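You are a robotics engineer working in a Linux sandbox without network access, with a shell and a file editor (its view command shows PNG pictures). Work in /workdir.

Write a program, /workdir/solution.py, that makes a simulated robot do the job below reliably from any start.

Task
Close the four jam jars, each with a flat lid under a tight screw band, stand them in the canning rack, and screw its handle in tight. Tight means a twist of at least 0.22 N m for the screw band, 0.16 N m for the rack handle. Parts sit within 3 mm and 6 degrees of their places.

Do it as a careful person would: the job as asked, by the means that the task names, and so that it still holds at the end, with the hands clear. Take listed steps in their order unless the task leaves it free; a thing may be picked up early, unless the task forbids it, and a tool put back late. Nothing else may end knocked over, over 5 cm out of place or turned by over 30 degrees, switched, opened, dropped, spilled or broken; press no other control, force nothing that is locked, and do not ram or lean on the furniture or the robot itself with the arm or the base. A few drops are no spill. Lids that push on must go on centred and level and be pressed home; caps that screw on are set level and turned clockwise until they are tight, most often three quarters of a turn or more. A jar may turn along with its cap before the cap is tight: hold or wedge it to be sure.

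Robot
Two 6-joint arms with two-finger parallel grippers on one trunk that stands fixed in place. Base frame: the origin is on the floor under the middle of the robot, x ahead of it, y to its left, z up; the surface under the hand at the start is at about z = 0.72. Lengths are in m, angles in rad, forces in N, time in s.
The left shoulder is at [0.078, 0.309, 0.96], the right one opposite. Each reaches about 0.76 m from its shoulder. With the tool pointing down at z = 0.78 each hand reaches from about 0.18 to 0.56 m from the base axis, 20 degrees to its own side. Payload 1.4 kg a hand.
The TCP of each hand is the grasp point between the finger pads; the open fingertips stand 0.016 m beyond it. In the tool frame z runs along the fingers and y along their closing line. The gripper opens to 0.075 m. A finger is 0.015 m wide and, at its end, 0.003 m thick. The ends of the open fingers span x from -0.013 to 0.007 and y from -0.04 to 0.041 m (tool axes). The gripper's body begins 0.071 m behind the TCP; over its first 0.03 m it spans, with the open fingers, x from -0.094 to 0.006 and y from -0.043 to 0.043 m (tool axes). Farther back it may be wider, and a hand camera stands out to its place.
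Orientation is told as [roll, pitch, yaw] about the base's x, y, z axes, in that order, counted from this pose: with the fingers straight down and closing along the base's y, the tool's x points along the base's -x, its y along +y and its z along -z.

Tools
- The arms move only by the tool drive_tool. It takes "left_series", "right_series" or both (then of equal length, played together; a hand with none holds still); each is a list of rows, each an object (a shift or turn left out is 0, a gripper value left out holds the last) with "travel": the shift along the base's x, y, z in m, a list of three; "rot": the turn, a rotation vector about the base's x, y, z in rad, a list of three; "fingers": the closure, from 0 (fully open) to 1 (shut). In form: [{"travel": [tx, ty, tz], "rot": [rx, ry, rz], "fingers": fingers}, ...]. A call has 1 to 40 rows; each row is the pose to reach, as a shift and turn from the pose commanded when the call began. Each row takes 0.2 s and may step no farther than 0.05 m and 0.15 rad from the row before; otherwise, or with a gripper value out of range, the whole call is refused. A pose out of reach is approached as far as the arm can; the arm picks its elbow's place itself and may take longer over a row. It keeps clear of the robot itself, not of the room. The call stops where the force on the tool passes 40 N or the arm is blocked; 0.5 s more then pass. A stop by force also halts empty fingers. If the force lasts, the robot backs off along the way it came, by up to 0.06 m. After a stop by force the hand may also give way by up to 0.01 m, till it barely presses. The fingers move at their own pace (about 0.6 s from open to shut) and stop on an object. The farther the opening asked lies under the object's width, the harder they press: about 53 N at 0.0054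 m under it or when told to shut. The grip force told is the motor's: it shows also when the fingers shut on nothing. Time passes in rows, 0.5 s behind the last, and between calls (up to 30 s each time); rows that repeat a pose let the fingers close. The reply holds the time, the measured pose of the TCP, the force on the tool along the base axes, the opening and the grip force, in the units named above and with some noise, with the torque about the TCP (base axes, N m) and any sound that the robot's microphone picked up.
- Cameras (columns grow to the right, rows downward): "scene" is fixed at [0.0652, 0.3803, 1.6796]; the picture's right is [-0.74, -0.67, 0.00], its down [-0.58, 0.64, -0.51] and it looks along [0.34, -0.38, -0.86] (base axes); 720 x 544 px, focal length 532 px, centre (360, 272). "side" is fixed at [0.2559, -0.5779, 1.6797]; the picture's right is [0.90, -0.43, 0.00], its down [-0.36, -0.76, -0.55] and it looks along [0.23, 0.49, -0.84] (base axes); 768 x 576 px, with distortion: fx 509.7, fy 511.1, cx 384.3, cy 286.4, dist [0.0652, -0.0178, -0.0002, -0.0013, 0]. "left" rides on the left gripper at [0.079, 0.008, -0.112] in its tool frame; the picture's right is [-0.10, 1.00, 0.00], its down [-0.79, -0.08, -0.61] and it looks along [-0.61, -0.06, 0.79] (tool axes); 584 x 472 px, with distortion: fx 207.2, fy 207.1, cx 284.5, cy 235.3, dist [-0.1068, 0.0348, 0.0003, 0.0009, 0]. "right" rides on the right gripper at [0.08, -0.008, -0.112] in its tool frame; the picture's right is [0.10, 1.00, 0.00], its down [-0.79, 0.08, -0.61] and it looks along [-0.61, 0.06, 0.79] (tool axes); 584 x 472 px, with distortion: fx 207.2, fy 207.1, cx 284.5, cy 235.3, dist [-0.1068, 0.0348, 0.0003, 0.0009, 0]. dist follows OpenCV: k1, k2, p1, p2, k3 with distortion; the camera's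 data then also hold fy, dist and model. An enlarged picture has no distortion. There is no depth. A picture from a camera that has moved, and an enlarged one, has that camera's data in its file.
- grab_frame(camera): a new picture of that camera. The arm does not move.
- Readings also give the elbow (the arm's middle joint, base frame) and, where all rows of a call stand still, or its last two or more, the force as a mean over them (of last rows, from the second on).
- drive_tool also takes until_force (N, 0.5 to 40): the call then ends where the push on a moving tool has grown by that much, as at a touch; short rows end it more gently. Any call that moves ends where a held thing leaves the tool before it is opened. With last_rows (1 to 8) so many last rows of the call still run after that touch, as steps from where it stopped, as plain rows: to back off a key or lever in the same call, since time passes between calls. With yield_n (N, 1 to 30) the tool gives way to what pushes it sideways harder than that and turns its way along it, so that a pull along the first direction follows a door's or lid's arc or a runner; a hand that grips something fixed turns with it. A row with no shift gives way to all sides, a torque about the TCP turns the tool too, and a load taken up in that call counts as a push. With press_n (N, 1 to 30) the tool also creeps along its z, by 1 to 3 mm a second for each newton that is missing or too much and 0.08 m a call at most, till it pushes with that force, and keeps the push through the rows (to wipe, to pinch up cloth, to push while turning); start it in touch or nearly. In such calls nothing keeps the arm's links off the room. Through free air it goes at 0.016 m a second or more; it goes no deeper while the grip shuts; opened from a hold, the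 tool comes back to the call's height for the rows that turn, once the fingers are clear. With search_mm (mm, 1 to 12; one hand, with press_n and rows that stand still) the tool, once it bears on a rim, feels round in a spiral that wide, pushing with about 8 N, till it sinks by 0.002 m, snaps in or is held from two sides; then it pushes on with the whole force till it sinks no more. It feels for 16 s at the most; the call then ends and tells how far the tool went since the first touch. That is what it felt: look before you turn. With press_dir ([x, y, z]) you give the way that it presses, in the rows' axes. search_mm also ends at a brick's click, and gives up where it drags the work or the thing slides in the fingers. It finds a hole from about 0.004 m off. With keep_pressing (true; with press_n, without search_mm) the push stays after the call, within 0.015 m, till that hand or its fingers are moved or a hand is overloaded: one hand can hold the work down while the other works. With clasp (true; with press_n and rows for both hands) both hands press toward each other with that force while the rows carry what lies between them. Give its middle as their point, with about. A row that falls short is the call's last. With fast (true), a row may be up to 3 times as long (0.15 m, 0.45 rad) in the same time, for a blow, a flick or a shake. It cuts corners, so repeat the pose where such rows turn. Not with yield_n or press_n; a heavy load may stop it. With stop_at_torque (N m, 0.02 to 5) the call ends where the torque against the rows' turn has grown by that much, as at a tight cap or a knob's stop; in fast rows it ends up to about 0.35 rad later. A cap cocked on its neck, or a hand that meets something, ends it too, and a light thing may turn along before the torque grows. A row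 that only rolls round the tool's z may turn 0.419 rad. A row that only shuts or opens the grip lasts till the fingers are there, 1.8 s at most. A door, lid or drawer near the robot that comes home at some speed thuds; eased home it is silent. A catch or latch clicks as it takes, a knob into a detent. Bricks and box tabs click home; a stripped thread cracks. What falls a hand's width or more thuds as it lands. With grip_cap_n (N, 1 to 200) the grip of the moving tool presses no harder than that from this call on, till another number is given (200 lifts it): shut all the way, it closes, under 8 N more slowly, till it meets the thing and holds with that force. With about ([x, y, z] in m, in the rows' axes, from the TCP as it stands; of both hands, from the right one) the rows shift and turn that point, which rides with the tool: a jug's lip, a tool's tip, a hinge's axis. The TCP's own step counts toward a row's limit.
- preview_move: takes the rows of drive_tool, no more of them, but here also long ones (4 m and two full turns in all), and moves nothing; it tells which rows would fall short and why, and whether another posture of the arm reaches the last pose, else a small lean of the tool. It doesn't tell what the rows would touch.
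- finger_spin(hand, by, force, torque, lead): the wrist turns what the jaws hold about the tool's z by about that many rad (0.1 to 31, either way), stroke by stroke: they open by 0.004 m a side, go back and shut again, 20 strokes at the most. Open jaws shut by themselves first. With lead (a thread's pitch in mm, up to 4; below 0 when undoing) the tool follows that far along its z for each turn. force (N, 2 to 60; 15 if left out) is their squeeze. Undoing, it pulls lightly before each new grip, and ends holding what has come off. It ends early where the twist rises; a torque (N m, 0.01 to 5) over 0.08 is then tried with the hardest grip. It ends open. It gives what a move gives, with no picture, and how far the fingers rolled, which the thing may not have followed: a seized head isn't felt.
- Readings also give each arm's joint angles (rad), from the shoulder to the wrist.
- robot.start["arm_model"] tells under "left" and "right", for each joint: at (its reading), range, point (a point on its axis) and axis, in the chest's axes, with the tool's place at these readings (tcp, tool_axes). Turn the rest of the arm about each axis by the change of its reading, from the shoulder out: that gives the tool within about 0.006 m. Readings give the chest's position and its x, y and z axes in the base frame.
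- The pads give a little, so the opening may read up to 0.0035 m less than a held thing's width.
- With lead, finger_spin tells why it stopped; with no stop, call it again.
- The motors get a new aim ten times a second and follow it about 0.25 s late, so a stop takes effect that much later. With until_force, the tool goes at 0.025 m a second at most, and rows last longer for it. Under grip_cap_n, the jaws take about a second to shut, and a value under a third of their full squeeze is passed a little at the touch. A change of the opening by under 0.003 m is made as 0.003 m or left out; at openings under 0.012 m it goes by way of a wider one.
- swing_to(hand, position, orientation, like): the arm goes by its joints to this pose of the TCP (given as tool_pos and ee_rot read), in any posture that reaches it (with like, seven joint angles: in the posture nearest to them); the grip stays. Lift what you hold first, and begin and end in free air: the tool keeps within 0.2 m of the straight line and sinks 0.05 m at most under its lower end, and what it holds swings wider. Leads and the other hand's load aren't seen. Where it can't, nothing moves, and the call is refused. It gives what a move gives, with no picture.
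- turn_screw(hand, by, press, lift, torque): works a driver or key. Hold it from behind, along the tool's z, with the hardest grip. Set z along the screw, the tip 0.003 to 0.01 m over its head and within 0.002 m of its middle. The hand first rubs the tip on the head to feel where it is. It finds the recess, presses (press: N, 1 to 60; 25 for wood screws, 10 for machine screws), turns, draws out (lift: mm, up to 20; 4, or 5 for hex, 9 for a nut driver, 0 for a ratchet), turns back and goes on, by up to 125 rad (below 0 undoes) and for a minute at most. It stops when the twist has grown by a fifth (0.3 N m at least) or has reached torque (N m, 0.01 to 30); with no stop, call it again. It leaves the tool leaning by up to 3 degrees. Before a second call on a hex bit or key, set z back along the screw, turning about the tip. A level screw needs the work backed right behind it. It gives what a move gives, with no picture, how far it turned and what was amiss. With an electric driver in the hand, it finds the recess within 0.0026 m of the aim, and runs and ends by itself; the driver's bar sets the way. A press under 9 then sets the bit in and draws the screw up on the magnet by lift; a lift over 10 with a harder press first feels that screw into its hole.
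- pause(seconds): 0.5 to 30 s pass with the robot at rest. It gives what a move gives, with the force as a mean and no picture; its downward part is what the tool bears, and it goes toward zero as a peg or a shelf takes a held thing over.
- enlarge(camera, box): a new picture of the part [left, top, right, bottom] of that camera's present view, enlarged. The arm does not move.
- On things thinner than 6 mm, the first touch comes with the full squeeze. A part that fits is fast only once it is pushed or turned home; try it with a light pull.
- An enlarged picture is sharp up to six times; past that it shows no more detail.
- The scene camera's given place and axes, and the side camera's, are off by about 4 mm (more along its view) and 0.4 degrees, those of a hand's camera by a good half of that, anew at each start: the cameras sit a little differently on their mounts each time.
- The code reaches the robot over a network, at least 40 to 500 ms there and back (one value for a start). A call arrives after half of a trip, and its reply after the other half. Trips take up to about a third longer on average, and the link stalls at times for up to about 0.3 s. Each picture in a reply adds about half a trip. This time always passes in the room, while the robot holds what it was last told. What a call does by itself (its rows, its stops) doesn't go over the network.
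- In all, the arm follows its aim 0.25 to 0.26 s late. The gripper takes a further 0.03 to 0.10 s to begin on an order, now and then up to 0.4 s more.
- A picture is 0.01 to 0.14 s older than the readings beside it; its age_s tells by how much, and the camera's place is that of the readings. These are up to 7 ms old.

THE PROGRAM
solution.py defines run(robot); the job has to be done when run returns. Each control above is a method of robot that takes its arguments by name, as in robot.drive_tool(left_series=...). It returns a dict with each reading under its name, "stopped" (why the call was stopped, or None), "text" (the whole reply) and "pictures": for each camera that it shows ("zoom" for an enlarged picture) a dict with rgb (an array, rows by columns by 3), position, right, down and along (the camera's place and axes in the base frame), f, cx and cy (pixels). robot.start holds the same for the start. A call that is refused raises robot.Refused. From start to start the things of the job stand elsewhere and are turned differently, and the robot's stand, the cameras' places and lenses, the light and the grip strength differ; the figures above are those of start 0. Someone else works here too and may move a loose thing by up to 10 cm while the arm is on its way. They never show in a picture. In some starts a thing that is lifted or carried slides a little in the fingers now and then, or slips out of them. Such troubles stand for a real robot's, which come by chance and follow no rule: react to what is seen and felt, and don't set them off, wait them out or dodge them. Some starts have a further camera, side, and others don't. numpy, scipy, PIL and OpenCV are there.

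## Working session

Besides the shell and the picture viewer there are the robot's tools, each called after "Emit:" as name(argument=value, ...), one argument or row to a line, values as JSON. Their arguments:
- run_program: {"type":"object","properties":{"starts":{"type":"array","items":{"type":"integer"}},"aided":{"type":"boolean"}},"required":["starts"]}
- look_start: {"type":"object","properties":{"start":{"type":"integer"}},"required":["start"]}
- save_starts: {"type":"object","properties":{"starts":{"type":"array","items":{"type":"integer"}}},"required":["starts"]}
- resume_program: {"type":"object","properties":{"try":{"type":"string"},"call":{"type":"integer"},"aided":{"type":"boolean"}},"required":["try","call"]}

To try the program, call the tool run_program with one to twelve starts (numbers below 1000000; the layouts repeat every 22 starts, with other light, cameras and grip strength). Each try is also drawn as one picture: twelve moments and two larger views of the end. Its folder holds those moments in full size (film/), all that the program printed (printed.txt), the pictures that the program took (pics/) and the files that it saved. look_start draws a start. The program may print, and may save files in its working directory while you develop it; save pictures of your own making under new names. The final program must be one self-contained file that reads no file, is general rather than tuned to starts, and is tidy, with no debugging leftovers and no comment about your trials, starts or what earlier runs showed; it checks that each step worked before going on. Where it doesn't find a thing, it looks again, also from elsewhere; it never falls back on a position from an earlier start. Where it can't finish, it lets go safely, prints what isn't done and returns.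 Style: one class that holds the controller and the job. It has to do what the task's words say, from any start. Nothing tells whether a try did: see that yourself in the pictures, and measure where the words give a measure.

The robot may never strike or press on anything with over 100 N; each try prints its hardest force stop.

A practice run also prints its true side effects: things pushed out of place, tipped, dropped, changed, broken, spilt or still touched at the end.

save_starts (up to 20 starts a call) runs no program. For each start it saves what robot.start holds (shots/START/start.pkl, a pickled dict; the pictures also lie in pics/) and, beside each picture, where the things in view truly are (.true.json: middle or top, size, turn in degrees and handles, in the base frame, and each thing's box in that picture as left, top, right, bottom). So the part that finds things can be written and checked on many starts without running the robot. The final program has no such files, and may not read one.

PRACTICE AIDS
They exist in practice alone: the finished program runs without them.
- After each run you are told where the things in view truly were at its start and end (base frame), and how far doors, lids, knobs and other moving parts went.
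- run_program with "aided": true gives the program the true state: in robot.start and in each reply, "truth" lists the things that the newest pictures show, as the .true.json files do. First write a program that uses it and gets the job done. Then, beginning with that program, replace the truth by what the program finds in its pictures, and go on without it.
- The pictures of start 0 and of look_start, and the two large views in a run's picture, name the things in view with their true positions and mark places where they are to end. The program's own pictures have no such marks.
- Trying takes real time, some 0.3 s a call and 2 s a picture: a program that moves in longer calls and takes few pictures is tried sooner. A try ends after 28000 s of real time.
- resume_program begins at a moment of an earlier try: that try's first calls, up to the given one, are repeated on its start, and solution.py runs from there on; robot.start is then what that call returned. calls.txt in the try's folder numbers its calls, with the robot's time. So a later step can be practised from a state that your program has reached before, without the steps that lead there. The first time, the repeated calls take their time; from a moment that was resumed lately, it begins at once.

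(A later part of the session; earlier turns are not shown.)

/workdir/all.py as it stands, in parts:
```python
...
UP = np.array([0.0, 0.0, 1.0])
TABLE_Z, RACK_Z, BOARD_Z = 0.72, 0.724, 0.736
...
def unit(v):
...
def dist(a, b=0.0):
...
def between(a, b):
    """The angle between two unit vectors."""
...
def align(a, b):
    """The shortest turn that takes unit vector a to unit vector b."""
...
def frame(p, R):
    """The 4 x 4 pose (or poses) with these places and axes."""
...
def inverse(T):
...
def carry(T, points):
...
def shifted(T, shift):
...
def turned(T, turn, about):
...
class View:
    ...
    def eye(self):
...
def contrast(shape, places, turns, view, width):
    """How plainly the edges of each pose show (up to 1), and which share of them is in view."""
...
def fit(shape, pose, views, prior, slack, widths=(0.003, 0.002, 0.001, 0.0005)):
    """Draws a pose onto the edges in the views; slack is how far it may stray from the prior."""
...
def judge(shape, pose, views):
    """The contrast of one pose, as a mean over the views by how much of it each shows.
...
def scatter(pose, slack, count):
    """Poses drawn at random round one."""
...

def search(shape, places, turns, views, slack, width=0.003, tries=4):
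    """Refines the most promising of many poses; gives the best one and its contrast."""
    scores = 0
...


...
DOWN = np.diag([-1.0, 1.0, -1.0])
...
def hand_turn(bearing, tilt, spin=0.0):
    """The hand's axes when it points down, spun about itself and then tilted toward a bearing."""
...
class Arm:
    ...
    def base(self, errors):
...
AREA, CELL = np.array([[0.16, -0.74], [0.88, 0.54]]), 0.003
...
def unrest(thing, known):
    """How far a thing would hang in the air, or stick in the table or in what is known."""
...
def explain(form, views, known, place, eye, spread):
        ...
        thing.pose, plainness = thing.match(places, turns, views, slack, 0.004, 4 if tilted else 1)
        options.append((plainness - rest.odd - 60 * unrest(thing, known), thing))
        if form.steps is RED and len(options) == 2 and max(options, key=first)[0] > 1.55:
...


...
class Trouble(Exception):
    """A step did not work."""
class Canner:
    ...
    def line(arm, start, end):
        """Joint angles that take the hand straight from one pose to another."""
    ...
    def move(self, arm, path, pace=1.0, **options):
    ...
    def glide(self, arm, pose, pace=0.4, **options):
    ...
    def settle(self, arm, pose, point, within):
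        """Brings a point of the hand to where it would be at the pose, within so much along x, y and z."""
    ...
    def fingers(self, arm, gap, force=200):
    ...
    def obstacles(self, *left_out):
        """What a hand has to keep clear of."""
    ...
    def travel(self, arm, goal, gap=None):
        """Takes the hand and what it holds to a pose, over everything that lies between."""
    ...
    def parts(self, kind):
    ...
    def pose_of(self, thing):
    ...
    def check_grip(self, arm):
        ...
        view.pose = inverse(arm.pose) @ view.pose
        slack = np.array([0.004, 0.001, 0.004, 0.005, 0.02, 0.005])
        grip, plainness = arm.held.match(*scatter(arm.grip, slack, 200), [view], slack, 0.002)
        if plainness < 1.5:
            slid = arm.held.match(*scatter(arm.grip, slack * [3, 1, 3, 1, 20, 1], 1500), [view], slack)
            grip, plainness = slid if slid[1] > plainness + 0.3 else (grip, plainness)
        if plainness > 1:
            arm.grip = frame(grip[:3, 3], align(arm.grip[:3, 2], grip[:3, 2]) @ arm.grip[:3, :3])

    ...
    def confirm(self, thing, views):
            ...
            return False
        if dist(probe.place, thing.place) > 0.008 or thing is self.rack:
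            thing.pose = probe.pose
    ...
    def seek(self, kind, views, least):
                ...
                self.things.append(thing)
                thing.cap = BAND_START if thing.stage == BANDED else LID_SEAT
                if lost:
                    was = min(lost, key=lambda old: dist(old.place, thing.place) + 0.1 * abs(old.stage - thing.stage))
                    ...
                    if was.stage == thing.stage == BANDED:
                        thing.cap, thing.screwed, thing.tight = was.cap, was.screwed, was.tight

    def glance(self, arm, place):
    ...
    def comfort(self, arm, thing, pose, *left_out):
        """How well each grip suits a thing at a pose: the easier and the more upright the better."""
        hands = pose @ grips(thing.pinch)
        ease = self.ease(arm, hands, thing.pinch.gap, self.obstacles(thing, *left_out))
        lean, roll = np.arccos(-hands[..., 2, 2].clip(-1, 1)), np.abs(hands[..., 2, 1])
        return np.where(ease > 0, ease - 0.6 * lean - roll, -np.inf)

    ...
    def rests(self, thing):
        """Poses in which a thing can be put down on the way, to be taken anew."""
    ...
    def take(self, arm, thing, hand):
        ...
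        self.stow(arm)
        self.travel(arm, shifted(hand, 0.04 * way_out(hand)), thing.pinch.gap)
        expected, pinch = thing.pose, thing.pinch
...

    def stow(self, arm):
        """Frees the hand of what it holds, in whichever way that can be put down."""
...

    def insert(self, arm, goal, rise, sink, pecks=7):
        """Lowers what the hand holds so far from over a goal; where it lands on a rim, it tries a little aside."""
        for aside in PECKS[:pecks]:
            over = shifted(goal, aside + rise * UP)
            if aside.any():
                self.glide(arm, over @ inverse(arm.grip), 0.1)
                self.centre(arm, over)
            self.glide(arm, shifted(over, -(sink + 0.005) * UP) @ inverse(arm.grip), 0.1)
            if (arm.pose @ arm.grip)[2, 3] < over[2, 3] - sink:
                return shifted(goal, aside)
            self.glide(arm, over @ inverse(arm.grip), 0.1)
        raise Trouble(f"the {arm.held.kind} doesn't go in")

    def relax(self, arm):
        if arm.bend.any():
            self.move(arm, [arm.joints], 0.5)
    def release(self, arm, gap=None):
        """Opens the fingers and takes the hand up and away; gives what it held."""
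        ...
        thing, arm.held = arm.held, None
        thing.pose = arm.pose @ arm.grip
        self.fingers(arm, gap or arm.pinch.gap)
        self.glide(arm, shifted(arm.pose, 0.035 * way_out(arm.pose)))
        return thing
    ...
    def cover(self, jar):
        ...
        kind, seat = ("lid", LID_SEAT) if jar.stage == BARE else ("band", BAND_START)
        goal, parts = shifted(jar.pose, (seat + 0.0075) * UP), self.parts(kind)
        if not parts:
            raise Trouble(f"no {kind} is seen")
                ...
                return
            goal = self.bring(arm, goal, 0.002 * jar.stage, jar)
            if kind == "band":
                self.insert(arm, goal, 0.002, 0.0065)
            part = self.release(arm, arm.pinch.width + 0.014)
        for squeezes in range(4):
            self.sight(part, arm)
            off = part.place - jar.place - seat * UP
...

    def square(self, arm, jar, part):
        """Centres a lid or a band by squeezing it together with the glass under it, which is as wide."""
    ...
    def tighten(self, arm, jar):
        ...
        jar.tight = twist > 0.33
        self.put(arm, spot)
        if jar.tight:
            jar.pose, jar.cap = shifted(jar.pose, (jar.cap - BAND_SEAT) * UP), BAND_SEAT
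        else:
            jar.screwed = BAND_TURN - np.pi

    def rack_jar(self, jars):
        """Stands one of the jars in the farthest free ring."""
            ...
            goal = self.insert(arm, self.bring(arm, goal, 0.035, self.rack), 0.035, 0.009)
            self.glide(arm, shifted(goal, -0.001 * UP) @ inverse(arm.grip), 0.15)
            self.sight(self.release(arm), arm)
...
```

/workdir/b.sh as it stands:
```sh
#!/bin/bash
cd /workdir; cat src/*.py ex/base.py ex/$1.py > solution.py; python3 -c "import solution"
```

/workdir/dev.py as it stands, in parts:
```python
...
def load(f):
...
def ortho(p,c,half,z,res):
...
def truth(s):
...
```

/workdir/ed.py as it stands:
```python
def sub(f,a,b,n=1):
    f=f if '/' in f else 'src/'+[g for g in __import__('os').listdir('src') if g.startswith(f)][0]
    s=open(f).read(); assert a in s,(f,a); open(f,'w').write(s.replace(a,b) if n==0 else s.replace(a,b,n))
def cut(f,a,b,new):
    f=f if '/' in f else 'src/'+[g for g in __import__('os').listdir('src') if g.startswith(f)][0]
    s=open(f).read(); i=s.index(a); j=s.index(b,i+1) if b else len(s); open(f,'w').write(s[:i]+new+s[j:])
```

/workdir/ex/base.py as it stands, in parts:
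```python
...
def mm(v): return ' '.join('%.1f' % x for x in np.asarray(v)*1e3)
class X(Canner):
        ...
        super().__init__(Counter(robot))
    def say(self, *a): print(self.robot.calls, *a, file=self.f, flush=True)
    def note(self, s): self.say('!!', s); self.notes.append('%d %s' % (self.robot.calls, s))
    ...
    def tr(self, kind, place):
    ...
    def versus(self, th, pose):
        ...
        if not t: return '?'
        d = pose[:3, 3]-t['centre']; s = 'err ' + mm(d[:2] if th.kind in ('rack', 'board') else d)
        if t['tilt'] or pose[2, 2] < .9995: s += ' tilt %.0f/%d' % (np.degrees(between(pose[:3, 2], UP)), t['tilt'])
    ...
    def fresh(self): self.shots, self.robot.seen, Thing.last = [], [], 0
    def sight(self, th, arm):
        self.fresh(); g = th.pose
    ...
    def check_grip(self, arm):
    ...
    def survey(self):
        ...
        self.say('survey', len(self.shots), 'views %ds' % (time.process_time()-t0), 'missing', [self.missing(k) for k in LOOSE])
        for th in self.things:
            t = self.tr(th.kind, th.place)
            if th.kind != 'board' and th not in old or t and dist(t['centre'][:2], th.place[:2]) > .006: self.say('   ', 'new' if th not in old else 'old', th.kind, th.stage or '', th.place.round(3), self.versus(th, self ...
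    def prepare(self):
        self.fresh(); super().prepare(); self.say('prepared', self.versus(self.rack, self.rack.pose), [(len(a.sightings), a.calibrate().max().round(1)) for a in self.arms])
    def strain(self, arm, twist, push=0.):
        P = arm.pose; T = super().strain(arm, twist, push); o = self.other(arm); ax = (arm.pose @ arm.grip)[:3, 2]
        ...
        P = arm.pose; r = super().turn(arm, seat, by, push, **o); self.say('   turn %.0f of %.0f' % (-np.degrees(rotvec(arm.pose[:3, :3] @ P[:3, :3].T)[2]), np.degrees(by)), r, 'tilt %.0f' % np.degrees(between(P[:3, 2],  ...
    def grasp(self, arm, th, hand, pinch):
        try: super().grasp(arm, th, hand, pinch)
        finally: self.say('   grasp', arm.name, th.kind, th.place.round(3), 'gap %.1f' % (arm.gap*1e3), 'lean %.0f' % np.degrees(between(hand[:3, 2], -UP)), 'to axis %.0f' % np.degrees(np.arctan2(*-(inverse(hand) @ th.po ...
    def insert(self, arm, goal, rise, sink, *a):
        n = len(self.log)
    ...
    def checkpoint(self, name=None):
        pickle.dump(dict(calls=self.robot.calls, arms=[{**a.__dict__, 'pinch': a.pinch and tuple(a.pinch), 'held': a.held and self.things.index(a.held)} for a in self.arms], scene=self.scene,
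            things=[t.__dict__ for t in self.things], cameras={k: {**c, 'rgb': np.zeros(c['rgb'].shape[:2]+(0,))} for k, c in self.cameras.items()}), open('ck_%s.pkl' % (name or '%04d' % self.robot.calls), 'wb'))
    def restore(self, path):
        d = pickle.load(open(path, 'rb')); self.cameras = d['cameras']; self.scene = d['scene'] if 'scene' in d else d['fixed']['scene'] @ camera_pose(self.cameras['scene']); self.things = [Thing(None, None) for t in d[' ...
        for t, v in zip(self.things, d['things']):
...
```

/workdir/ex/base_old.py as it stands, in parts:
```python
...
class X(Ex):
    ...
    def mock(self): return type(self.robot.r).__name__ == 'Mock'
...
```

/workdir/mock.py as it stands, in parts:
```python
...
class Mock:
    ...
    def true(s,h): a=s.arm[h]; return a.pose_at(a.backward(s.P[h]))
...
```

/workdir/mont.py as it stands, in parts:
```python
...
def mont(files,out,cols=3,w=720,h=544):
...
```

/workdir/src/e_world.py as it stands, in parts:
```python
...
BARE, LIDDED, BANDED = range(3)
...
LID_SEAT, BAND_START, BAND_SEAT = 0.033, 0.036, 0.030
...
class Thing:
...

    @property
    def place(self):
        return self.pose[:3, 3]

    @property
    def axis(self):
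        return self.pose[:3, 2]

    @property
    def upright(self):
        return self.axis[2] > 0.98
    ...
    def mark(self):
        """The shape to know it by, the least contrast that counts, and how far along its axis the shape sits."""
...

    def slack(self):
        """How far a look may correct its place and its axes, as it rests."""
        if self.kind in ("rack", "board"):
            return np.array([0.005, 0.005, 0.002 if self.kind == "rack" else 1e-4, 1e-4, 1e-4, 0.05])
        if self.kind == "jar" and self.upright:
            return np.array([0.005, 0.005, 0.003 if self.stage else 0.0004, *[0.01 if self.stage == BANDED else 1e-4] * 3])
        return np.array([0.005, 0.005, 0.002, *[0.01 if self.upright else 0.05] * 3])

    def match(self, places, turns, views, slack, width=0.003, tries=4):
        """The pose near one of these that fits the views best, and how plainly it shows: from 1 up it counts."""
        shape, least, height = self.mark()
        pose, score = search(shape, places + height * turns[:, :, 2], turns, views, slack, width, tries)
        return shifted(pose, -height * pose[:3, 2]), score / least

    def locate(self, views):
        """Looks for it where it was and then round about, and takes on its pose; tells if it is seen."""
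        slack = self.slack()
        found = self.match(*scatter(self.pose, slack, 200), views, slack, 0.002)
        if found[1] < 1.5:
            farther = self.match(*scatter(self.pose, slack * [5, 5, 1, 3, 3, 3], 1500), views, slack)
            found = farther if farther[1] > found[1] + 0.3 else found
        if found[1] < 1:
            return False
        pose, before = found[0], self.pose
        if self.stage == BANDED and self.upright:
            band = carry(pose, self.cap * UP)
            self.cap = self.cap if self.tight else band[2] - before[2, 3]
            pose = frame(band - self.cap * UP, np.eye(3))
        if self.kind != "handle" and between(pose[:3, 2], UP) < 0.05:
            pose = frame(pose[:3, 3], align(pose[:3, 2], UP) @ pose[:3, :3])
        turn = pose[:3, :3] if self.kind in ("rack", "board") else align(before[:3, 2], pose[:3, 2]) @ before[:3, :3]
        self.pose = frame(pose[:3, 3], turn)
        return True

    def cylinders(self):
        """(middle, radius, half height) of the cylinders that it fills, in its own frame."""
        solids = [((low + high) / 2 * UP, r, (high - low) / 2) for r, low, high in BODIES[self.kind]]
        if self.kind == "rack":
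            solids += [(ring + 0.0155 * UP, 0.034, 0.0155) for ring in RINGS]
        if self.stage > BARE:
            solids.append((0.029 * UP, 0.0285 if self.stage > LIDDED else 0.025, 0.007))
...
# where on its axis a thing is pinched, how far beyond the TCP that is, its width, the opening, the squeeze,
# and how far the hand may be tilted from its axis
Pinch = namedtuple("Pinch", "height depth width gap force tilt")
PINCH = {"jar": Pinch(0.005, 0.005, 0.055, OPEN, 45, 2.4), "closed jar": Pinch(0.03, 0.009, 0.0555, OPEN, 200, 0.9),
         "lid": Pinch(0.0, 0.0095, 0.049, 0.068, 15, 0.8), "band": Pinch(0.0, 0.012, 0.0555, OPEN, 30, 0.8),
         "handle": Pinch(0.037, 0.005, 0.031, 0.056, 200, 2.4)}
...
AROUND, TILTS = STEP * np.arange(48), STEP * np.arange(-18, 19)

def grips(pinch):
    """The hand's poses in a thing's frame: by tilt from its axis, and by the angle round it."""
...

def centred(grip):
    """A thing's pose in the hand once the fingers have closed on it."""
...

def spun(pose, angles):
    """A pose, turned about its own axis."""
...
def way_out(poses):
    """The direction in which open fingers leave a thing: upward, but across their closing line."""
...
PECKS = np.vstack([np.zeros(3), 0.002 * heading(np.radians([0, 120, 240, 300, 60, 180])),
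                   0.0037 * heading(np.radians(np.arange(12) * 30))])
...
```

```bash
cd /workdir
cat mock.py; cat t44.py; cat dd.py; python3 - <<'E'
import json,glob,numpy as np
R={}
for s in range(22):
    f=glob.glob('shots/%d/pics/*scene.true.json'%s) or glob.glob('shots/%d/*scene.true.json'%s)
    T=json.load(open(f[0]))
    T=T if isinstance(T,list) else T.get('things',T)
    for t in T:
        if 'centre' in t: R.setdefault(t['name'].rstrip(' 0123456789'),[]).append(t['centre'])
for k,v in R.items(): v=np.array(v); print(k,len(v),v.min(0).round(3),v.max(0).round(3))
E
```

```text
# kinematic stand-in for the robot: catches crashes and refused calls; no pictures
import sys,numpy as np,importlib,dev
import solution as S
class Refused(Exception): pass
class Mock:
    Refused=Refused; mock=True
    def __init__(s,n):
        s.start=dev.start(n); s.T={}
        for k in (n,n%22,n%22+22):
            if k<40:
                for t in dev.truth(k):
                    if not any(o['name']==t['name'] and S.dist(o['centre'],t['centre'])<.02 for o in s.T.values()): s.T[len(s.T)]=t
        s.arm={h:S.Arm(h,d) for h,d in(('left',1),('right',-1))}; s.P={}; s.gap={}; s.held={}; s.clock=0; s.n=0
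        for h,a in s.arm.items(): a.read(s.start); s.P[h]=a.forward(a.joints); s.gap[h]=.075
    def bend(s,h):
        f=sys._getframe(2)
        while f and 'bends' not in f.f_locals: f=f.f_back
        return f.f_locals['bends'][-1] if f else s.b.get(h,0)
    b={}
    def true(s,h): a=s.arm[h]; return a.pose_at(a.backward(s.P[h]))
    def reply(s,stopped=None):
        r=dict(stopped=stopped,text='',clock=s.clock,pictures={}); s.n+=1
        for h,P in s.P.items():
            r.update({h+'_tool_pos':P[:3,3],h+'_ee_rot':S.Rotation.from_matrix(P[:3,:3]@S.DOWN).as_euler('xyz'),h+'_finger_gap':s.gap[h],h+'_ft_force':[0.,0,0],h+'_ft_torque':[0.,0,0],h+'_gripper_force':0})
        return r
    def drive_tool(s,left_series=None,right_series=None,**o):
        for h,rows in(('left',left_series),('right',right_series)):
            if not rows: continue
            assert 1<=len(rows)<=40; P0=s.P[h]; prev=P0; a=s.arm[h]; q=a.backward(P0); s.cmd=getattr(s,'cmd',{}); C0=s.cmd.get(h,P0); prev=C0
            for r in rows:
                C=S.frame(C0[:3,3]+r.get('travel',0),S.rot(r.get('rot',[0.,0,0]))@C0[:3,:3])
                if S.dist(C[:3,3],prev[:3,3])>.05 or S.dist(S.rotvec(C[:3,:3]@prev[:3,:3].T))>.15: raise Refused('step')
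                prev=C; c=a.backward(C)
                if a.room(c)<0: print('OUT OF REACH',c.round(2))
                c=c-s.bend(h); q=np.clip(q,c-S.JOINT_DRAG,c+S.JOINT_DRAG); s.P[h]=a.forward(q); s.clock+=.2
                if 'fingers' in r: s.gap[h]=.075*(1-r['fingers']) or s.width
            s.b={**s.b,h:(lambda: s.bend(h))()}; s.cmd[h]=C; s.clock+=.5
        return s.reply()
    def pause(s,seconds): return s.reply()
    def grab_frame(s,camera): return dict(s.reply(),truth=[dict(t,centre=list(t['centre'])) for t in s.T.values()])
    def enlarge(s,camera,box):
        p=dict(s.start['pictures'][camera]); return dict(pictures={'zoom':p})
from solution import *
class M(Canner):
    def T(s): return s.robot.grab_frame('scene')['truth']
    def conv(s,t):
        k='board' if 'board' in t['name'] else 'rack' if 'canning' in t['name'] else [k for k in LOOSE if k in t['name']][0]
        p=np.array(t['centre'],float); y=np.radians(t['yaw'])
        if k=='board': p[2]=.728; y+=np.pi/2
        if k=='rack': p[2]=RACK_Z
        return Thing(k,frame(p,rot(y*UP) if t['tilt']<2 else rot(np.radians(t['tilt'])*heading(np.float64(y)))))
    def prepare(s):
        s.things=[s.conv(t) for t in s.T()]; s.rack=s.parts('rack')[0]
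        for t in s.things:
            if t.kind in LOOSE and t.axis[2]<.999 and (t.kind=='band' or s.edge):
                b=min(s.parts('board'),key=lambda b:dist(b.place,t.place)); d=unit((t.place-b.place)*[1,1,0]); t.pose=frame(t.place,rot(between(t.axis,UP)*np.cross(UP,d)))
        for a in s.arms: a.ready=True
    edge=False
    def survey(s):
        for b in s.parts('board'): s.glance(min(s.arms,key=lambda a:dist(a.shoulder,b.place)),b.place)
    def look(s,*a,**k): pass
    def sight(s,th,arm):
        if th.kind in('lid','band'):
            for j in s.parts('jar'):
                if dist(j.place[:2],th.place[:2])<.01 and th.place[2]>.78: th.pose=frame(j.place+(.033 if th.kind=='lid' else .036)*UP,np.eye(3))
        if th.screwed>BAND_TURN: th.cap=BAND_SEAT
    def check_grip(s,arm): pass
    def strain(s,*a): super().strain(*a); return 1
    def turn(s,arm,*a,**o):
        super().turn(arm,*a,**o); s.h=getattr(s,'h',0)+(arm.held.kind=='handle'); s.V and arm.held.kind=='handle' and print('stroke %.0f'%np.degrees(a[1]),end=' '); return s.h>1
    def grasp(s,arm,th,hand,pinch):
        s.robot.width=pinch.width; super().grasp(arm,th,hand,pinch)
        if s.V: print(arm.name[0],th.kind,th.place.round(2),'lean%.0f'%np.degrees(between(hand[:3,2],-UP)),end='; ')
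    def tighten(s,*a): s.robot.width=.055; super().tighten(*a)
    V=False
if __name__=='__main__':
    import os,time; os.chdir('/workdir'); M.V='v' in sys.argv; M.edge='e' in sys.argv
    for n in [a for a in sys.argv[1:] if a.isdigit()]: t0=time.time(); m=Mock(int(n)); c=M(m); print('== mock',n,c.work(),'calls',m.n,'clock',round(m.clock),'cpu %d'%(time.time()-t0),flush=True)
# first surveys of recorded runs: leads and finds against the truth
import sys,time
from sh import *
def truths(D):
    T={}
    for t in D[0]['T']:
        if 'size' in t: T[(t['name'],tuple(t['centre']))]=t
    return list(T.values())
for r in sys.argv[3:]:
    D=data(r); d=D[0]; T=truths(D); V=[view(v) for v in d['views']][:int(sys.argv[2])]
    known=[Thing(k,P,s) for k,s,P in d['others'] if k in('board','rack')]; off=(known[0].place-[t for t in T if 'canning' in t['name']][0]['centre'])*[1,1,0]
    for form in FORMS:
        if form.stage or form.kind not in sys.argv[1]: continue
        TT=[t for t in T if form.kind in t['name'] and 'board' not in t['name']]; t0=time.time(); s=''
        if form.kind=='jar': s+=' leads '+' '.join('%.0f'%(1e3*min([dist(np.cross(unit(p-v.eye),t['centre']+off-p)) for v in V for st,p in leads(form,v) if st>.55],default=1)) for t in TT)
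        t0=time.time(); F=sorted(find(form,V,known,len(TT)+3),key=first,reverse=True)
        for pl,th in F:
            t=min(TT,key=lambda t:dist(t['centre']+off,th.place)); e=dist(t['centre']+off,th.place)*1e3; tl=np.degrees(between(th.axis,UP))
            s+=' | %.1f'%pl+(' e%.0f'%e+' t%.0f/%d'%(tl,t['tilt'])*bool(tl>3 or t['tilt']) if e<30 else ' x'+str(th.place[:2].round(2))*bool(pl>1.1))
        print(r[-2:],form.kind,'%ds'%(time.time()-t0),s)
from vis import *
def data(r):
    r=glob.glob('/workdir/runs/*'+r)[-1]; D=pickle.load(open(r+'/data.pkl','rb')); fs=sorted(glob.glob(r+'/pics/*_zoom.json'),key=lambda f:int(f.split('/')[-1].split('_')[0]))
    if fs and int(fs[0].split('/')[-1].split('_')[0])>60 and len(fs)>max(v['index'] for d in D for v in d['views'])+1: fs=fs[1:]
    for i,d in enumerate(D):
        if 'views' not in d: d['views']=[dict(index=d['index'],pose=d['pose'],name='hand',hulls=[carry(d['tool'],h) for h in hand_hulls(d['gap'])[:3]])]
        for v in d['views']: v['f']=fs[v['index']][:-5]
        d['end']=d.get('call'); d['id']=r.split('/')[-1].replace('_start','/')+':%d'%i; d['call']=d['views'] and int(d['views'][0]['f'].split('/')[-1].split('_')[0])
    return D
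def view(v,mask=True):
    w=View(load(v['f']),v['pose'])
    for h in v['hulls'] if mask else []: w.cover(h)
    return w
def near(d,k,p): return min([t for t in d['T'] if k in t['name'] and 'board' not in t['name']],key=lambda t:dist(t['centre'],p))
canning rack 22 [ 0.421 -0.172  0.737] [ 0.595 -0.012  0.737]
strawberry jam jar 88 [ 0.421 -0.6    0.747] [0.757 0.337 0.769]
flat lid 88 [ 0.481 -0.455  0.747] [0.577 0.285 0.747]
screw band 88 [ 0.314 -0.549  0.727] [0.626 0.352 0.743]
rack handle 22 [ 0.375 -0.563  0.733] [ 0.708 -0.21   0.749]
jam jar board 37 [ 0.496 -0.45   0.732] [0.572 0.271 0.733]
yellow t-shirt 6 [ 0.571 -0.751  0.752] [ 0.572 -0.651  0.752]
```

```bash
cd /workdir; cp -r src src_c7; cat > p1.py <<'E'
from ed import *
# search: prefer staying near the first pose
cut('b_see','def search(',None,'''def search(shape, places, turns, views, slack, width=0.003, tries=4, stay=0.0):
    """Refines the most promising of many poses; gives the best one and its contrast.

    With stay, the first pose is expected: each metre away from it counts as so much less contrast.
    """
    scores = np.where(np.arange(len(places)), 0, stay)
    for view in views:
        score, share = contrast(shape, places, turns, view, width)
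        scores = scores + score * np.minimum(1, share / shape.enough)
    starts = [frame(places[i], turns[i]) for i in np.argsort(-scores)[:tries]]
    poses = [fit(shape, start, views, start, slack, np.geomspace(width, 0.0005, 4)) for start in starts]
    found = [(pose, judge(shape, pose, views)) for pose in poses]
    return max(found, key=lambda item: item[1] - stay * dist(item[0][:3, 3], places[0]))
''')
cut('e_world','    @property\n    def pinch','    @property\n    def foot','''    @property
    def pinch(self):
        if self.stage == BANDED and self.upright:
            return PINCH["closed jar"]._replace(height=self.cap)
        if self.kind == "lid":
            free = self.place[2] - (BOARD_Z if self.place[2] > BOARD_Z - 0.002 else TABLE_Z)
            return PINCH["lid"]._replace(depth=float(np.clip(0.0165 - free, 0.0095, 0.0145)))
        return PINCH[self.kind]._replace(length=0.066 * (self.kind == "jar" and self.stage == BARE))

''')
cut('e_world','    def slack','    def cylinders','''    def slack(self):
        """How far a look may correct its place and its axes, as it rests."""
        if self.kind in ("rack", "board"):
            rise, lean, spin = 0.002 if self.kind == "rack" else 1e-4, 1e-4, 0.05
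        elif self.kind == "jar" and self.upright:
            rise, lean, spin = 0.003 if self.stage else 0.0004, 0.01 if self.stage == BANDED else 1e-4, 1e-4
        elif self.kind == "jar" and abs(self.axis[2]) < 0.02:
            rise, lean, spin = 0.0004, 1e-4, 0.08
        else:
            rise, lean, spin = 0.002, *[0.01 if self.upright else 0.05] * 2
        return np.array([0.005, 0.005, rise, lean, lean, spin])

    def match(self, places, turns, views, slack, width=0.003, tries=4, stay=0.0):
        """The pose near one of these that fits the views best, and how plainly it shows: from 1 up it counts."""
        shape, least, height = self.mark()
        pose, score = search(shape, places + height * turns[:, :, 2], turns, views, slack, width, tries, stay * least)
        return shifted(pose, -height * pose[:3, 2]), score / least

    def follow(self, pose, views, slack, wider, stay):
        """Matches it near a pose and, unless it shows plainly there, also so many times farther off."""
        found = self.match(*scatter(pose, slack, 200), views, slack, 0.002, stay=stay)
        if found[1] < 1.5:
            farther = self.match(*scatter(pose, slack * wider, 1500), views, slack)
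            found = farther if farther[1] > found[1] + 0.3 else found
        return found

    def locate(self, views):
        """Looks for it where it was and then round about, and takes on its pose; tells if it is seen."""
        before, slack = self.pose, self.slack()
        pose, plainness = self.follow(before, views, slack, [5, 5, 1, 3, 3, 3], 10)
        if self.kind == "jar" and self.stage == BARE and plainness < 1.9:
            other = self.match(*scatter(pose @ frame(np.zeros(3), DOWN), slack, 200), views, slack)
            if other[1] > plainness + 0.15:
                (pose, plainness), before = other, before @ frame(np.zeros(3), DOWN)
        if plainness < 1:
            return False
        if self.stage == BANDED and self.upright:
            band = carry(pose, self.cap * UP)
            self.cap = self.cap if self.tight else band[2] - before[2, 3]
            pose = frame(band - self.cap * UP, np.eye(3))
        if self.kind != "handle" and between(pose[:3, 2], UP) < 0.05:
            pose = frame(pose[:3, 3], align(pose[:3, 2], UP) @ pose[:3, :3])
        turn = pose[:3, :3] if self.kind in ("rack", "board") else align(before[:3, 2], pose[:3, 2]) @ before[:3, :3]
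        self.pose = frame(pose[:3, 3], turn)
        return True

''')
sub('e_world','''# and how far the hand may be tilted from its axis
Pinch = namedtuple("Pinch", "height depth width gap force tilt")''','''# how far the hand may be tilted from its axis, and its length if it can be taken end to end
Pinch = namedtuple("Pinch", "height depth width gap force tilt length", defaults=(0.0,))''')
cut('e_world','def grips','def spun','''def grips(pinch, turns=None):
    """The hand's poses in a thing's frame: by tilt from its axis, and by the angle round it.

    Something flat is taken with the lower corners of the fingertips.
    """
    if turns is None:
        turns = hand_turn(AROUND, TILTS[np.abs(TILTS) <= pinch.tilt, None])
        if pinch.length:
            turns = np.vstack([turns, hand_turn(AROUND, np.pi / 2, [[np.pi / 2], [-np.pi / 2]])])
    corner = -0.004 * np.clip(turns[..., 2, :1] / 0.3, -1, 1) * (pinch.depth > 0.0125)
    point = corner * [1, 0, 0] + [-0.001, 0, pinch.depth]
    return frame(pinch.height * ~endwise(turns)[..., None] * UP - (turns @ point[..., None])[..., 0], turns)


def endwise(grip):
    """Tells whether a hand, given in a thing's frame, closes along the thing's axis."""
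    return np.abs(grip[..., 2, 1]) > 0.7


def centred(grip):
    """A thing's pose in the hand once the fingers have closed on it."""
    axis = grip[:3, 2]
    square = unit(axis * ([0, 1, 0] if endwise(grip.T) else [1, 0, 1]))
    return frame(grip[:3, 3] * [1, 0, 1], align(axis, square) @ grip[:3, :3])


''')
sub('e_z','''        options.append((plainness - rest.odd - 60 * unrest(thing, known), thing))''','''        outside = dist(thing.place[:2], np.clip(thing.place[:2], *AREA))
        options.append((plainness - rest.odd - 60 * (unrest(thing, known) + outside), thing))''')
cut('h_see','        slack = np.array([0.004, 0.001','        if plainness > 1:','''        slack = np.array([0.004, 0.001, 0.004, 0.005, 0.02, 0.005])
        grip, plainness = arm.held.follow(arm.grip, [view], slack, [3, 1, 3, 1, 20, 1], 30)
''')
sub('h_see','> 0.008 or thing is self.rack','> 0.012 or thing is self.rack')
sub('h_see','''                thing.cap = BAND_START if thing.stage == BANDED else LID_SEAT
''','''                self.stand(thing)
''')
sub('h_see','''                        thing.cap, thing.screwed, thing.tight = was.cap, was.screwed, was.tight
''','''                        thing.screwed, thing.tight = was.screwed, was.tight
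''')
sub('h_see','''    def sight(self''','''    def stand(self, thing):
        """Sets an upright jar's pose down on the table, the rack or a board; its band stays as high as it is."""
        if thing.kind == "jar" and thing.upright:
            ground = BOARD_Z if thing.place[2] > 0.762 else TABLE_Z
            level = 0.033 + (RACK_Z if dist(thing.place[:2], self.rack.place[:2]) < 0.09 else ground)
            if thing.stage == BANDED:
                thing.cap = np.clip(thing.cap + thing.place[2] - level, BAND_SEAT, BAND_START)
            thing.pose = frame(np.r_[thing.place[:2], level], np.eye(3))

    def sight(self''')
sub('h_see','''                        thing.screwed, thing.tight = was.screwed, was.tight
''','''                        thing.screwed, thing.tight = was.screwed, was.tight
                        thing.cap = BAND_SEAT if was.tight else thing.cap
''')
sub('i_pick','''        hands = pose @ grips(thing.pinch)
        ease''','''        local = grips(thing.pinch)
        hands = pose @ local
        ease''')
sub('i_pick','ease - 0.6 * lean - roll, -np.inf)','ease - 0.6 * lean - roll - 0.5 * endwise(local), -np.inf)')
cut('i_pick','        self.travel(arm, shifted(hand, 0.04 * way_out','    def centre','''        turn = (inverse(thing.pose) @ hand)[:3, :3]
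        for _ in range(3):
            self.travel(arm, shifted(hand, 0.04 * way_out(hand)), thing.pinch.gap)
            expected = thing.pose
            self.sight(thing, arm)
            hand = thing.pose @ grips(thing.pinch, turn)
            if dist(thing.place, expected[:3, 3]) < 0.008 and between(thing.axis, expected[:3, 2]) < 0.15:
                return self.grasp(arm, thing, hand)
            if self.ease(arm, hand, thing.pinch.gap, self.obstacles(thing)) <= 0:
                break
        raise Trouble(f"the {thing.kind} isn't where it was")

    def grasp(self, arm, thing, hand):
        pinch = thing.pinch
        if endwise(inverse(thing.pose) @ hand):
            pinch = pinch._replace(width=pinch.length)
        self.glide(arm, hand, 0.25)
        self.settle(arm, hand, (0, 0, pinch.depth), (0.0015, 0.0015, 0.0015))
        if thing.kind == "lid" and pinch.depth > 0.0125:
            self.glide(arm, shifted(arm.pose, -0.003 * UP), 0.1)
        self.fingers(arm, 0, pinch.force)
        if abs(arm.gap - pinch.width) > 0.004:
            raise Trouble(f"the fingers missed the {thing.kind}")
        arm.held, arm.pinch, arm.grip = thing, pinch, centred(inverse(arm.pose) @ thing.pose)

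    def bring(self, arm, goal, rise, target=None):
        """Takes what is in the hand high over a goal, and sees how it lies and where the goal's target is."""
        hands = spun(goal, AROUND) @ inverse(arm.grip)
        ease = self.ease(arm, hands, arm.pinch.gap, self.obstacles(target))
        if ease.max() <= 0:
            raise Trouble(f"no room to put the {arm.held.kind}")
        best = np.argmax(np.where(ease > 0, ease - np.abs(hands[:, 2, 1]) - 0.6 * hands[:, 2, 2], -np.inf))
        goal = spun(goal, AROUND[best])
        aside = -0.02 * hands[best, :3, 0] * [1, 1, 0] * (target is not None and target.kind == "jar")
        self.travel(arm, shifted(hands[best], aside + (rise + 0.025) * UP))
        self.check_grip(arm)
        if not target:
            return goal
        before = target.pose
        self.sight(target, arm)
        if dist(target.place, before[:3, 3]) > 0.012:
            raise Trouble(f"the {target.kind} isn't where it was")
        return target.pose @ inverse(before) @ goal

    def guide(self, arm, stops, pace):
        """Takes what the hand holds through these poses."""
        hands = [arm.pose, *(stop @ inverse(arm.grip) for stop in stops)]
        self.move(arm, np.vstack([self.line(arm, a, b) for a, b in zip(hands, hands[1:])]), pace)

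''')
cut('i_pick','    def centre','    def stow','''    def hover(self, arm, pose):
        """Comes down to a pose with what the hand holds, and gets its lower end exactly there."""
        self.guide(arm, [shifted(pose, 0.012 * UP), pose], 0.2)
        self.centre(arm, pose)

    def centre(self, arm, pose):
        self.settle(arm, pose @ inverse(arm.grip), carry(arm.grip, arm.held.foot), (0.0005, 0.0005, 0.0015))

    def put(self, arm, goal):
        """Sets what the hand holds down on the table."""
        goal = self.bring(arm, goal, 0.004)
        self.guide(arm, [shifted(goal, 0.016 * UP), shifted(goal, 0.004 * UP)], 0.2)
        self.guide(arm, [shifted(goal, -0.001 * UP)], 0.1)
        thing = self.release(arm)
        thing.pose = frame(np.r_[thing.place[:2], goal[2, 3]], goal[:3, :3])
        self.sight(thing, arm)

''')
cut('i_pick','    def insert','    def relax','''    def insert(self, arm, goal, rise, sink, pecks=7):
        """Lowers what the hand holds so far from over a goal; where it lands on a rim, it tries a little aside."""
        self.hover(arm, shifted(goal, rise * UP))
        for aside in PECKS[:pecks]:
            over = shifted(goal, aside + rise * UP)
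            if aside.any():
                self.guide(arm, [over], 0.1)
                self.centre(arm, over)
            self.guide(arm, [shifted(over, -(sink + 0.005) * UP)], 0.1)
            if (arm.pose @ arm.grip)[2, 3] < over[2, 3] - sink:
                return shifted(goal, aside)
            self.guide(arm, [over], 0.1)
        raise Trouble(f"the {arm.held.kind} doesn't go in")

''')
sub('i_pick','''        thing.pose = arm.pose @ arm.grip
        self.fingers''','''        thing.pose = arm.pose @ arm.grip
        self.stand(thing)
        self.fingers''')
sub('j_job','''        goal, parts = shifted(jar.pose, (seat + 0.0075) * UP), self.parts(kind)
''','''        goal, parts = shifted(jar.pose, (seat + 0.0075) * UP), self.parts(kind)
''')
sub('j_job','''            goal = self.bring(arm, goal, 0.002 * jar.stage, jar)
            if kind == "band":
                self.insert(arm, goal, 0.002, 0.0065)
''','''            if kind == "band":
                self.thread(arm, jar)
            else:
                self.hover(arm, shifted(self.bring(arm, goal, 0.0, jar), (0.0095 - arm.pinch.depth) * UP))
''')
sub('j_job','''    def square(''','''    def thread(self, arm, jar):
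        """Sets the band in the hand on a jar's thread: tilted, its low side catches the neck, then it is levelled."""
        for _ in range(4):
            goal = shifted(self.bring(arm, shifted(jar.pose, (BAND_START + 0.0075) * UP), 0.002, jar), -0.0075 * UP)
            plans = []
            for way in unit((goal @ inverse(arm.grip))[:3, 0] * [1, 1, 0]) * [[1], [-1]]:
                level = shifted(goal, 0.0015 * UP - 0.0025 * way)
                tilted = turned(level, 0.26 * np.cross(UP, way), level[:3, 3] + 0.0263 * way - 0.007 * UP)
                ease = self.ease(arm, tilted @ inverse(arm.grip), arm.gap, self.obstacles(jar))
                plans.append((min(ease, 0.6), way, tilted, level))
            _, way, tilted, level = max(plans, key=first)
            start, grip = shifted(tilted, 0.006 * way + 0.012 * UP), arm.grip
            self.guide(arm, [start], 0.3)
            self.settle(arm, start @ inverse(grip), grip[:3, 3], (0.0012, 0.0012, 0.0012))
            self.guide(arm, [shifted(tilted, 0.006 * way), tilted, level, shifted(goal, -0.001 * way - 0.002 * UP)], 0.1)
            self.check_grip(arm)
            band = arm.pose @ arm.grip
            if band[2, 3] < goal[2, 3] + 0.0013 and between(grip[:3, 2], arm.grip[:3, 2]) < 0.08:
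                return self.guide(arm, [shifted(band, max(goal[2, 3] - band[2, 3], 0) * UP)], 0.1)
            self.guide(arm, [shifted(band, 0.015 * UP)], 0.1)
        raise Trouble("the band doesn't go over the jar's neck")

    def square(''')
sub('j_job','''            self.glide(arm, shifted(goal, -0.001 * UP) @ inverse(arm.grip), 0.15)''','''            self.guide(arm, [shifted(goal, -0.001 * UP)], 0.15)''')
sub('j_job','''        self.put(arm, spot)
        if jar.tight:
            jar.pose, jar.cap = shifted(jar.pose, (jar.cap - BAND_SEAT) * UP), BAND_SEAT
        else:
            jar.screwed = BAND_TURN - np.pi
''','''        if jar.tight:
            arm.grip, jar.cap = arm.grip @ frame((jar.cap - BAND_SEAT) * UP, np.eye(3)), BAND_SEAT
        else:
            jar.screwed = BAND_TURN - np.pi
        self.put(arm, spot)
''')
sub('ex/base.py','''    def grasp(self, arm, th, hand, pinch):
        try: super().grasp(arm, th, hand, pinch)''','''    def thread(self, arm, jar):
        n = self.robot.calls
        try: super().thread(arm, jar)
        finally: self.say('   thread %d calls' % (self.robot.calls-n), mm((arm.pose @ arm.grip)[:3, 3]-jar.place))
    def grasp(self, arm, th, hand):
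        try: super().grasp(arm, th, hand)''')
cut('ex/base.py',"        for th in self.things:\n            t = self.tr","    def prepare","""        off = (self.rack.place-self.tr('rack', self.rack.place)['centre'])[:2] if self.tr('rack', self.rack.place) else 0
        for th in self.things:
            t = self.tr(th.kind, th.place)
            if th.kind != 'board' and th not in old or t and dist(t['centre'][:2]+off, th.place[:2]) > .008: self.say('   ', 'new' if th not in old else 'old', th.kind, th.stage or '', th.place.round(3), self.versus(th, self.pose_of(th)))
""")
sub('ex/base.py',"d = pose[:3, 3]-t['centre']; s =","d = pose[:3, 3]-t['centre']-self.off; s =")
sub('ex/base.py',"        off = (self.rack.place-self.tr('rack', self.rack.place)['centre'])[:2] if self.tr('rack', self.rack.place) else 0\n","        off = self.off[:2]\n")
sub('ex/base.py',"    def say(self","    off = np.zeros(3)\n    def say(self")
sub('ex/base.py',"for a in self.arms])\n    def strain","for a in self.arms]); t = self.tr('rack', self.rack.place); self.off = (self.rack.place-t['centre'])*[1, 1, 0] if t else self.off\n    def strain")
sub('ex/base.py',"scene=self.scene,","scene=self.scene, off=self.off,")
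sub('ex/base.py',"self.cameras = d['cameras'];","self.cameras = d['cameras']; self.off = d.get('off', self.off);")
sub('./mock.py','''    def grasp(s,arm,th,hand,pinch):
        s.robot.width=pinch.width; super().grasp(arm,th,hand,pinch)
        if s.V: print(arm.name[0],th.kind,''','''    def grasp(s,arm,th,hand):
        e=endwise(inverse(th.pose)@hand); s.robot.width=th.pinch.length if e else th.pinch.width; super().grasp(arm,th,hand)
        if s.V: print(arm.name[0],th.kind+'END'*int(e),''')
E
python3 p1.py && ./b.sh go && export OMP_NUM_THREADS=1 && (timeout 550 python3 mock.py 0 1 2 3 4 5 6 7 8 9 10 > m1.txt 2>&1 & timeout 550 python3 mock.py 11 12 13 14 15 16 17 18 19 20 21 > m2.txt 2>&1; wait; cat m1.txt m2.txt | uniq -c)
```

```text
      1 == mock 0 [] calls 407 clock 1156 cpu 7
      1 == mock 1 [] calls 392 clock 1087 cpu 6
      7 Trying again: no handle is within reach
      1 == mock 2 ["the handle isn't screwed in tight"] calls 416 clock 1194 cpu 19
      1 == mock 3 [] calls 399 clock 1112 cpu 7
      7 Trying again: no jar is within reach
      1 == mock 4 ["4 jars aren't closed tight", "4 jars aren't in the rack", "the handle isn't screwed in tight"] calls 105 clock 321 cpu 30
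      1 == mock 5 [] calls 406 clock 1143 cpu 9
      7 Trying again: no handle is within reach
      1 == mock 6 ["the handle isn't screwed in tight"] calls 412 clock 1181 cpu 21
      1 == mock 7 [] calls 401 clock 1116 cpu 6
      1 == mock 8 [] calls 398 clock 1118 cpu 6
      1 == mock 9 [] calls 397 clock 1091 cpu 6
      1 == mock 10 [] calls 401 clock 1129 cpu 6
      1 == mock 11 [] calls 399 clock 1122 cpu 6
      1 == mock 12 [] calls 402 clock 1144 cpu 6
      1 == mock 13 [] calls 399 clock 1128 cpu 7
      7 Trying again: no jar is within reach
      1 == mock 14 ["4 jars aren't closed tight", "4 jars aren't in the rack", "the handle isn't screwed in tight"] calls 94 clock 285 cpu 25
      1 == mock 15 [] calls 403 clock 1135 cpu 7
      1 == mock 16 [] calls 408 clock 1161 cpu 9
      7 Trying again: no jar is within reach
      1 == mock 17 ["4 jars aren't closed tight", "4 jars aren't in the rack", "the handle isn't screwed in tight"] calls 91 clock 269 cpu 28
      1 == mock 18 [] calls 403 clock 1139 cpu 7
      1 == mock 19 [] calls 395 clock 1106 cpu 6
      1 == mock 20 [] calls 398 clock 1117 cpu 6
      1 == mock 21 [] calls 410 clock 1153 cpu 8
```

```bash
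cd /workdir; cat dev.py | head -30; cat mont.py; python3 - <<'E'
import dev
for n in (2,24,6,28,4,26,14,36,17,39):
    for t in dev.truth(n):
        if t['tilt']>5 and ('jar' in t['name'] or 'handle' in t['name']): print(n,t['name'][-6:],t['centre'],t['yaw'],t['tilt'],end=' | ')
    print()
E
```

```text
import json,glob,pickle,cv2,numpy as np
def load(f):
    f=f.replace('.png','').replace('.json','')
    p=json.load(open(f+'.json'))
    for k in ('position','right','down','along','dist'):
        if k in p: p[k]=np.array(p[k],float)
    p['rgb']=cv2.imread(f+'.png')[...,::-1].copy()
    return p
def proj(p,P):
    d=np.asarray(P,float)-p['position']
    x=d@p['right']/(d@p['along']); y=d@p['down']/(d@p['along'])
    if 'dist' in p:
        k1,k2,p1,p2,k3=p['dist']; r2=x*x+y*y; s=1+k1*r2+k2*r2*r2+k3*r2**3
        x,y=x*s+2*p1*x*y+p2*(r2+2*x*x), y*s+p1*(r2+2*y*y)+2*p2*x*y
    return np.stack([p['cx']+p['f']*x,p['cy']+p.get('fy',p['f'])*y],-1)
def ortho(p,c,half,z,res):
    n=int(round(2*half/res))
    u=(np.arange(n)-n/2+0.5)*res
    P=np.zeros((n,n,3)); P[...,0]=c[0]+u[None,:]; P[...,1]=c[1]-u[:,None]; P[...,2]=z
    m=proj(p,P).astype(np.float32)-0.5
    return cv2.remap(p['rgb'],m[...,0],m[...,1],cv2.INTER_CUBIC)
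def truth(s):
    th={}
    for f in glob.glob(f'shots/{s}/pics/*.true.json'):
        for t in json.load(open(f))['things']:
            if 'size' in t: th[(t['name'],tuple(t['centre']))]=t
    return list(th.values())
def start(s): return pickle.load(open(f'shots/{s}/start.pkl','rb'))
def zooms(run):
    L=pickle.load(open(f'{run}/log.pkl','rb')); fs=sorted(glob.glob(f'{run}/pics/*_zoom.json'),key=lambda f:int(f.split('/')[-1].split('_')[0]))
import sys,cv2,numpy as np
def mont(files,out,cols=3,w=720,h=544):
    ims=[]
    for f in files:
        i=cv2.imread(f) if isinstance(f,str) else f
        s=min(w/i.shape[1],h/i.shape[0])
        i=cv2.resize(i,None,fx=s,fy=s,interpolation=cv2.INTER_AREA if s<1 else cv2.INTER_CUBIC)
        c=np.zeros((h,w,3),np.uint8); c[:i.shape[0],:i.shape[1]]=i[:h,:w]
        if isinstance(f,str): cv2.putText(c,f.split('/')[-1][:-4],(3,14),0,0.5,(0,255,0),1)
        ims.append(c)
    while len(ims)%cols: ims.append(np.zeros((h,w,3),np.uint8))
    cv2.imwrite(out,np.vstack([np.hstack(ims[i:i+cols]) for i in range(0,len(ims),cols)]))
if __name__=='__main__':
    a=sys.argv[1:]
    mont(a[3:],a[0],int(a[1]),int(a[2]),int(int(a[2])*0.78))
2 am jar [0.487, -0.201, 0.748] -179.0 88 | 2 handle [0.708, -0.469, 0.743] -2.0 73 | 
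24 am jar [0.487, -0.201, 0.748] -179.0 88 | 24 handle [0.708, -0.469, 0.743] -2.0 73 | 
6 handle [0.575, -0.563, 0.74] 132.0 96 | 
28 handle [0.575, -0.563, 0.74] 132.0 96 | 
4 am jar [0.714, 0.245, 0.747] 95.0 90 | 4 am jar [0.757, -0.403, 0.747] -92.0 90 | 4 handle [0.631, -0.427, 0.749] -137.0 84 | 
26 am jar [0.714, 0.245, 0.747] 95.0 90 | 26 am jar [0.757, -0.403, 0.747] -92.0 90 | 26 handle [0.631, -0.427, 0.749] -137.0 84 | 
14 am jar [0.757, -0.405, 0.747] 89.0 90 | 14 handle [0.543, -0.515, 0.744] -92.0 100 | 
36 am jar [0.757, -0.405, 0.747] 89.0 90 | 36 handle [0.543, -0.515, 0.744] -92.0 100 | 
17 am jar [0.732, 0.141, 0.747] 87.0 90 | 17 am jar [0.613, -0.533, 0.747] 177.0 90 | 17 handle [0.536, -0.419, 0.749] 101.0 85 | 
39 am jar [0.732, 0.141, 0.747] 87.0 90 | 39 am jar [0.613, -0.533, 0.747] 177.0 90 | 39 handle [0.536, -0.419, 0.749] 101.0 85 | 
```

```bash
cd /workdir; cat > t46.py <<'E'
import dev,glob,cv2,numpy as np
from mont import mont
ims=[]
for n,c in ((2,(0.66,-0.43)),(6,(0.56,-0.52)),(4,(0.69,-0.40)),(4,(0.68,0.24)),(14,(0.68,-0.44)),(17,(0.68,0.14)),(17,(0.58,-0.48)),(5,(0.6,-0.4))):
    p=dev.load(glob.glob('shots/%d/pics/*scene.png'%n)[0]); im=dev.ortho(p,c,0.14,0.745,0.0008)[...,::-1].copy()
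    cv2.putText(im,'%d %s'%(n,c),(3,14),0,0.5,(0,0,255),1); ims.append(im)
mont(ims,'v/a.png',4,350,350)
E
python3 t46.py
```

```text
(no output)
```

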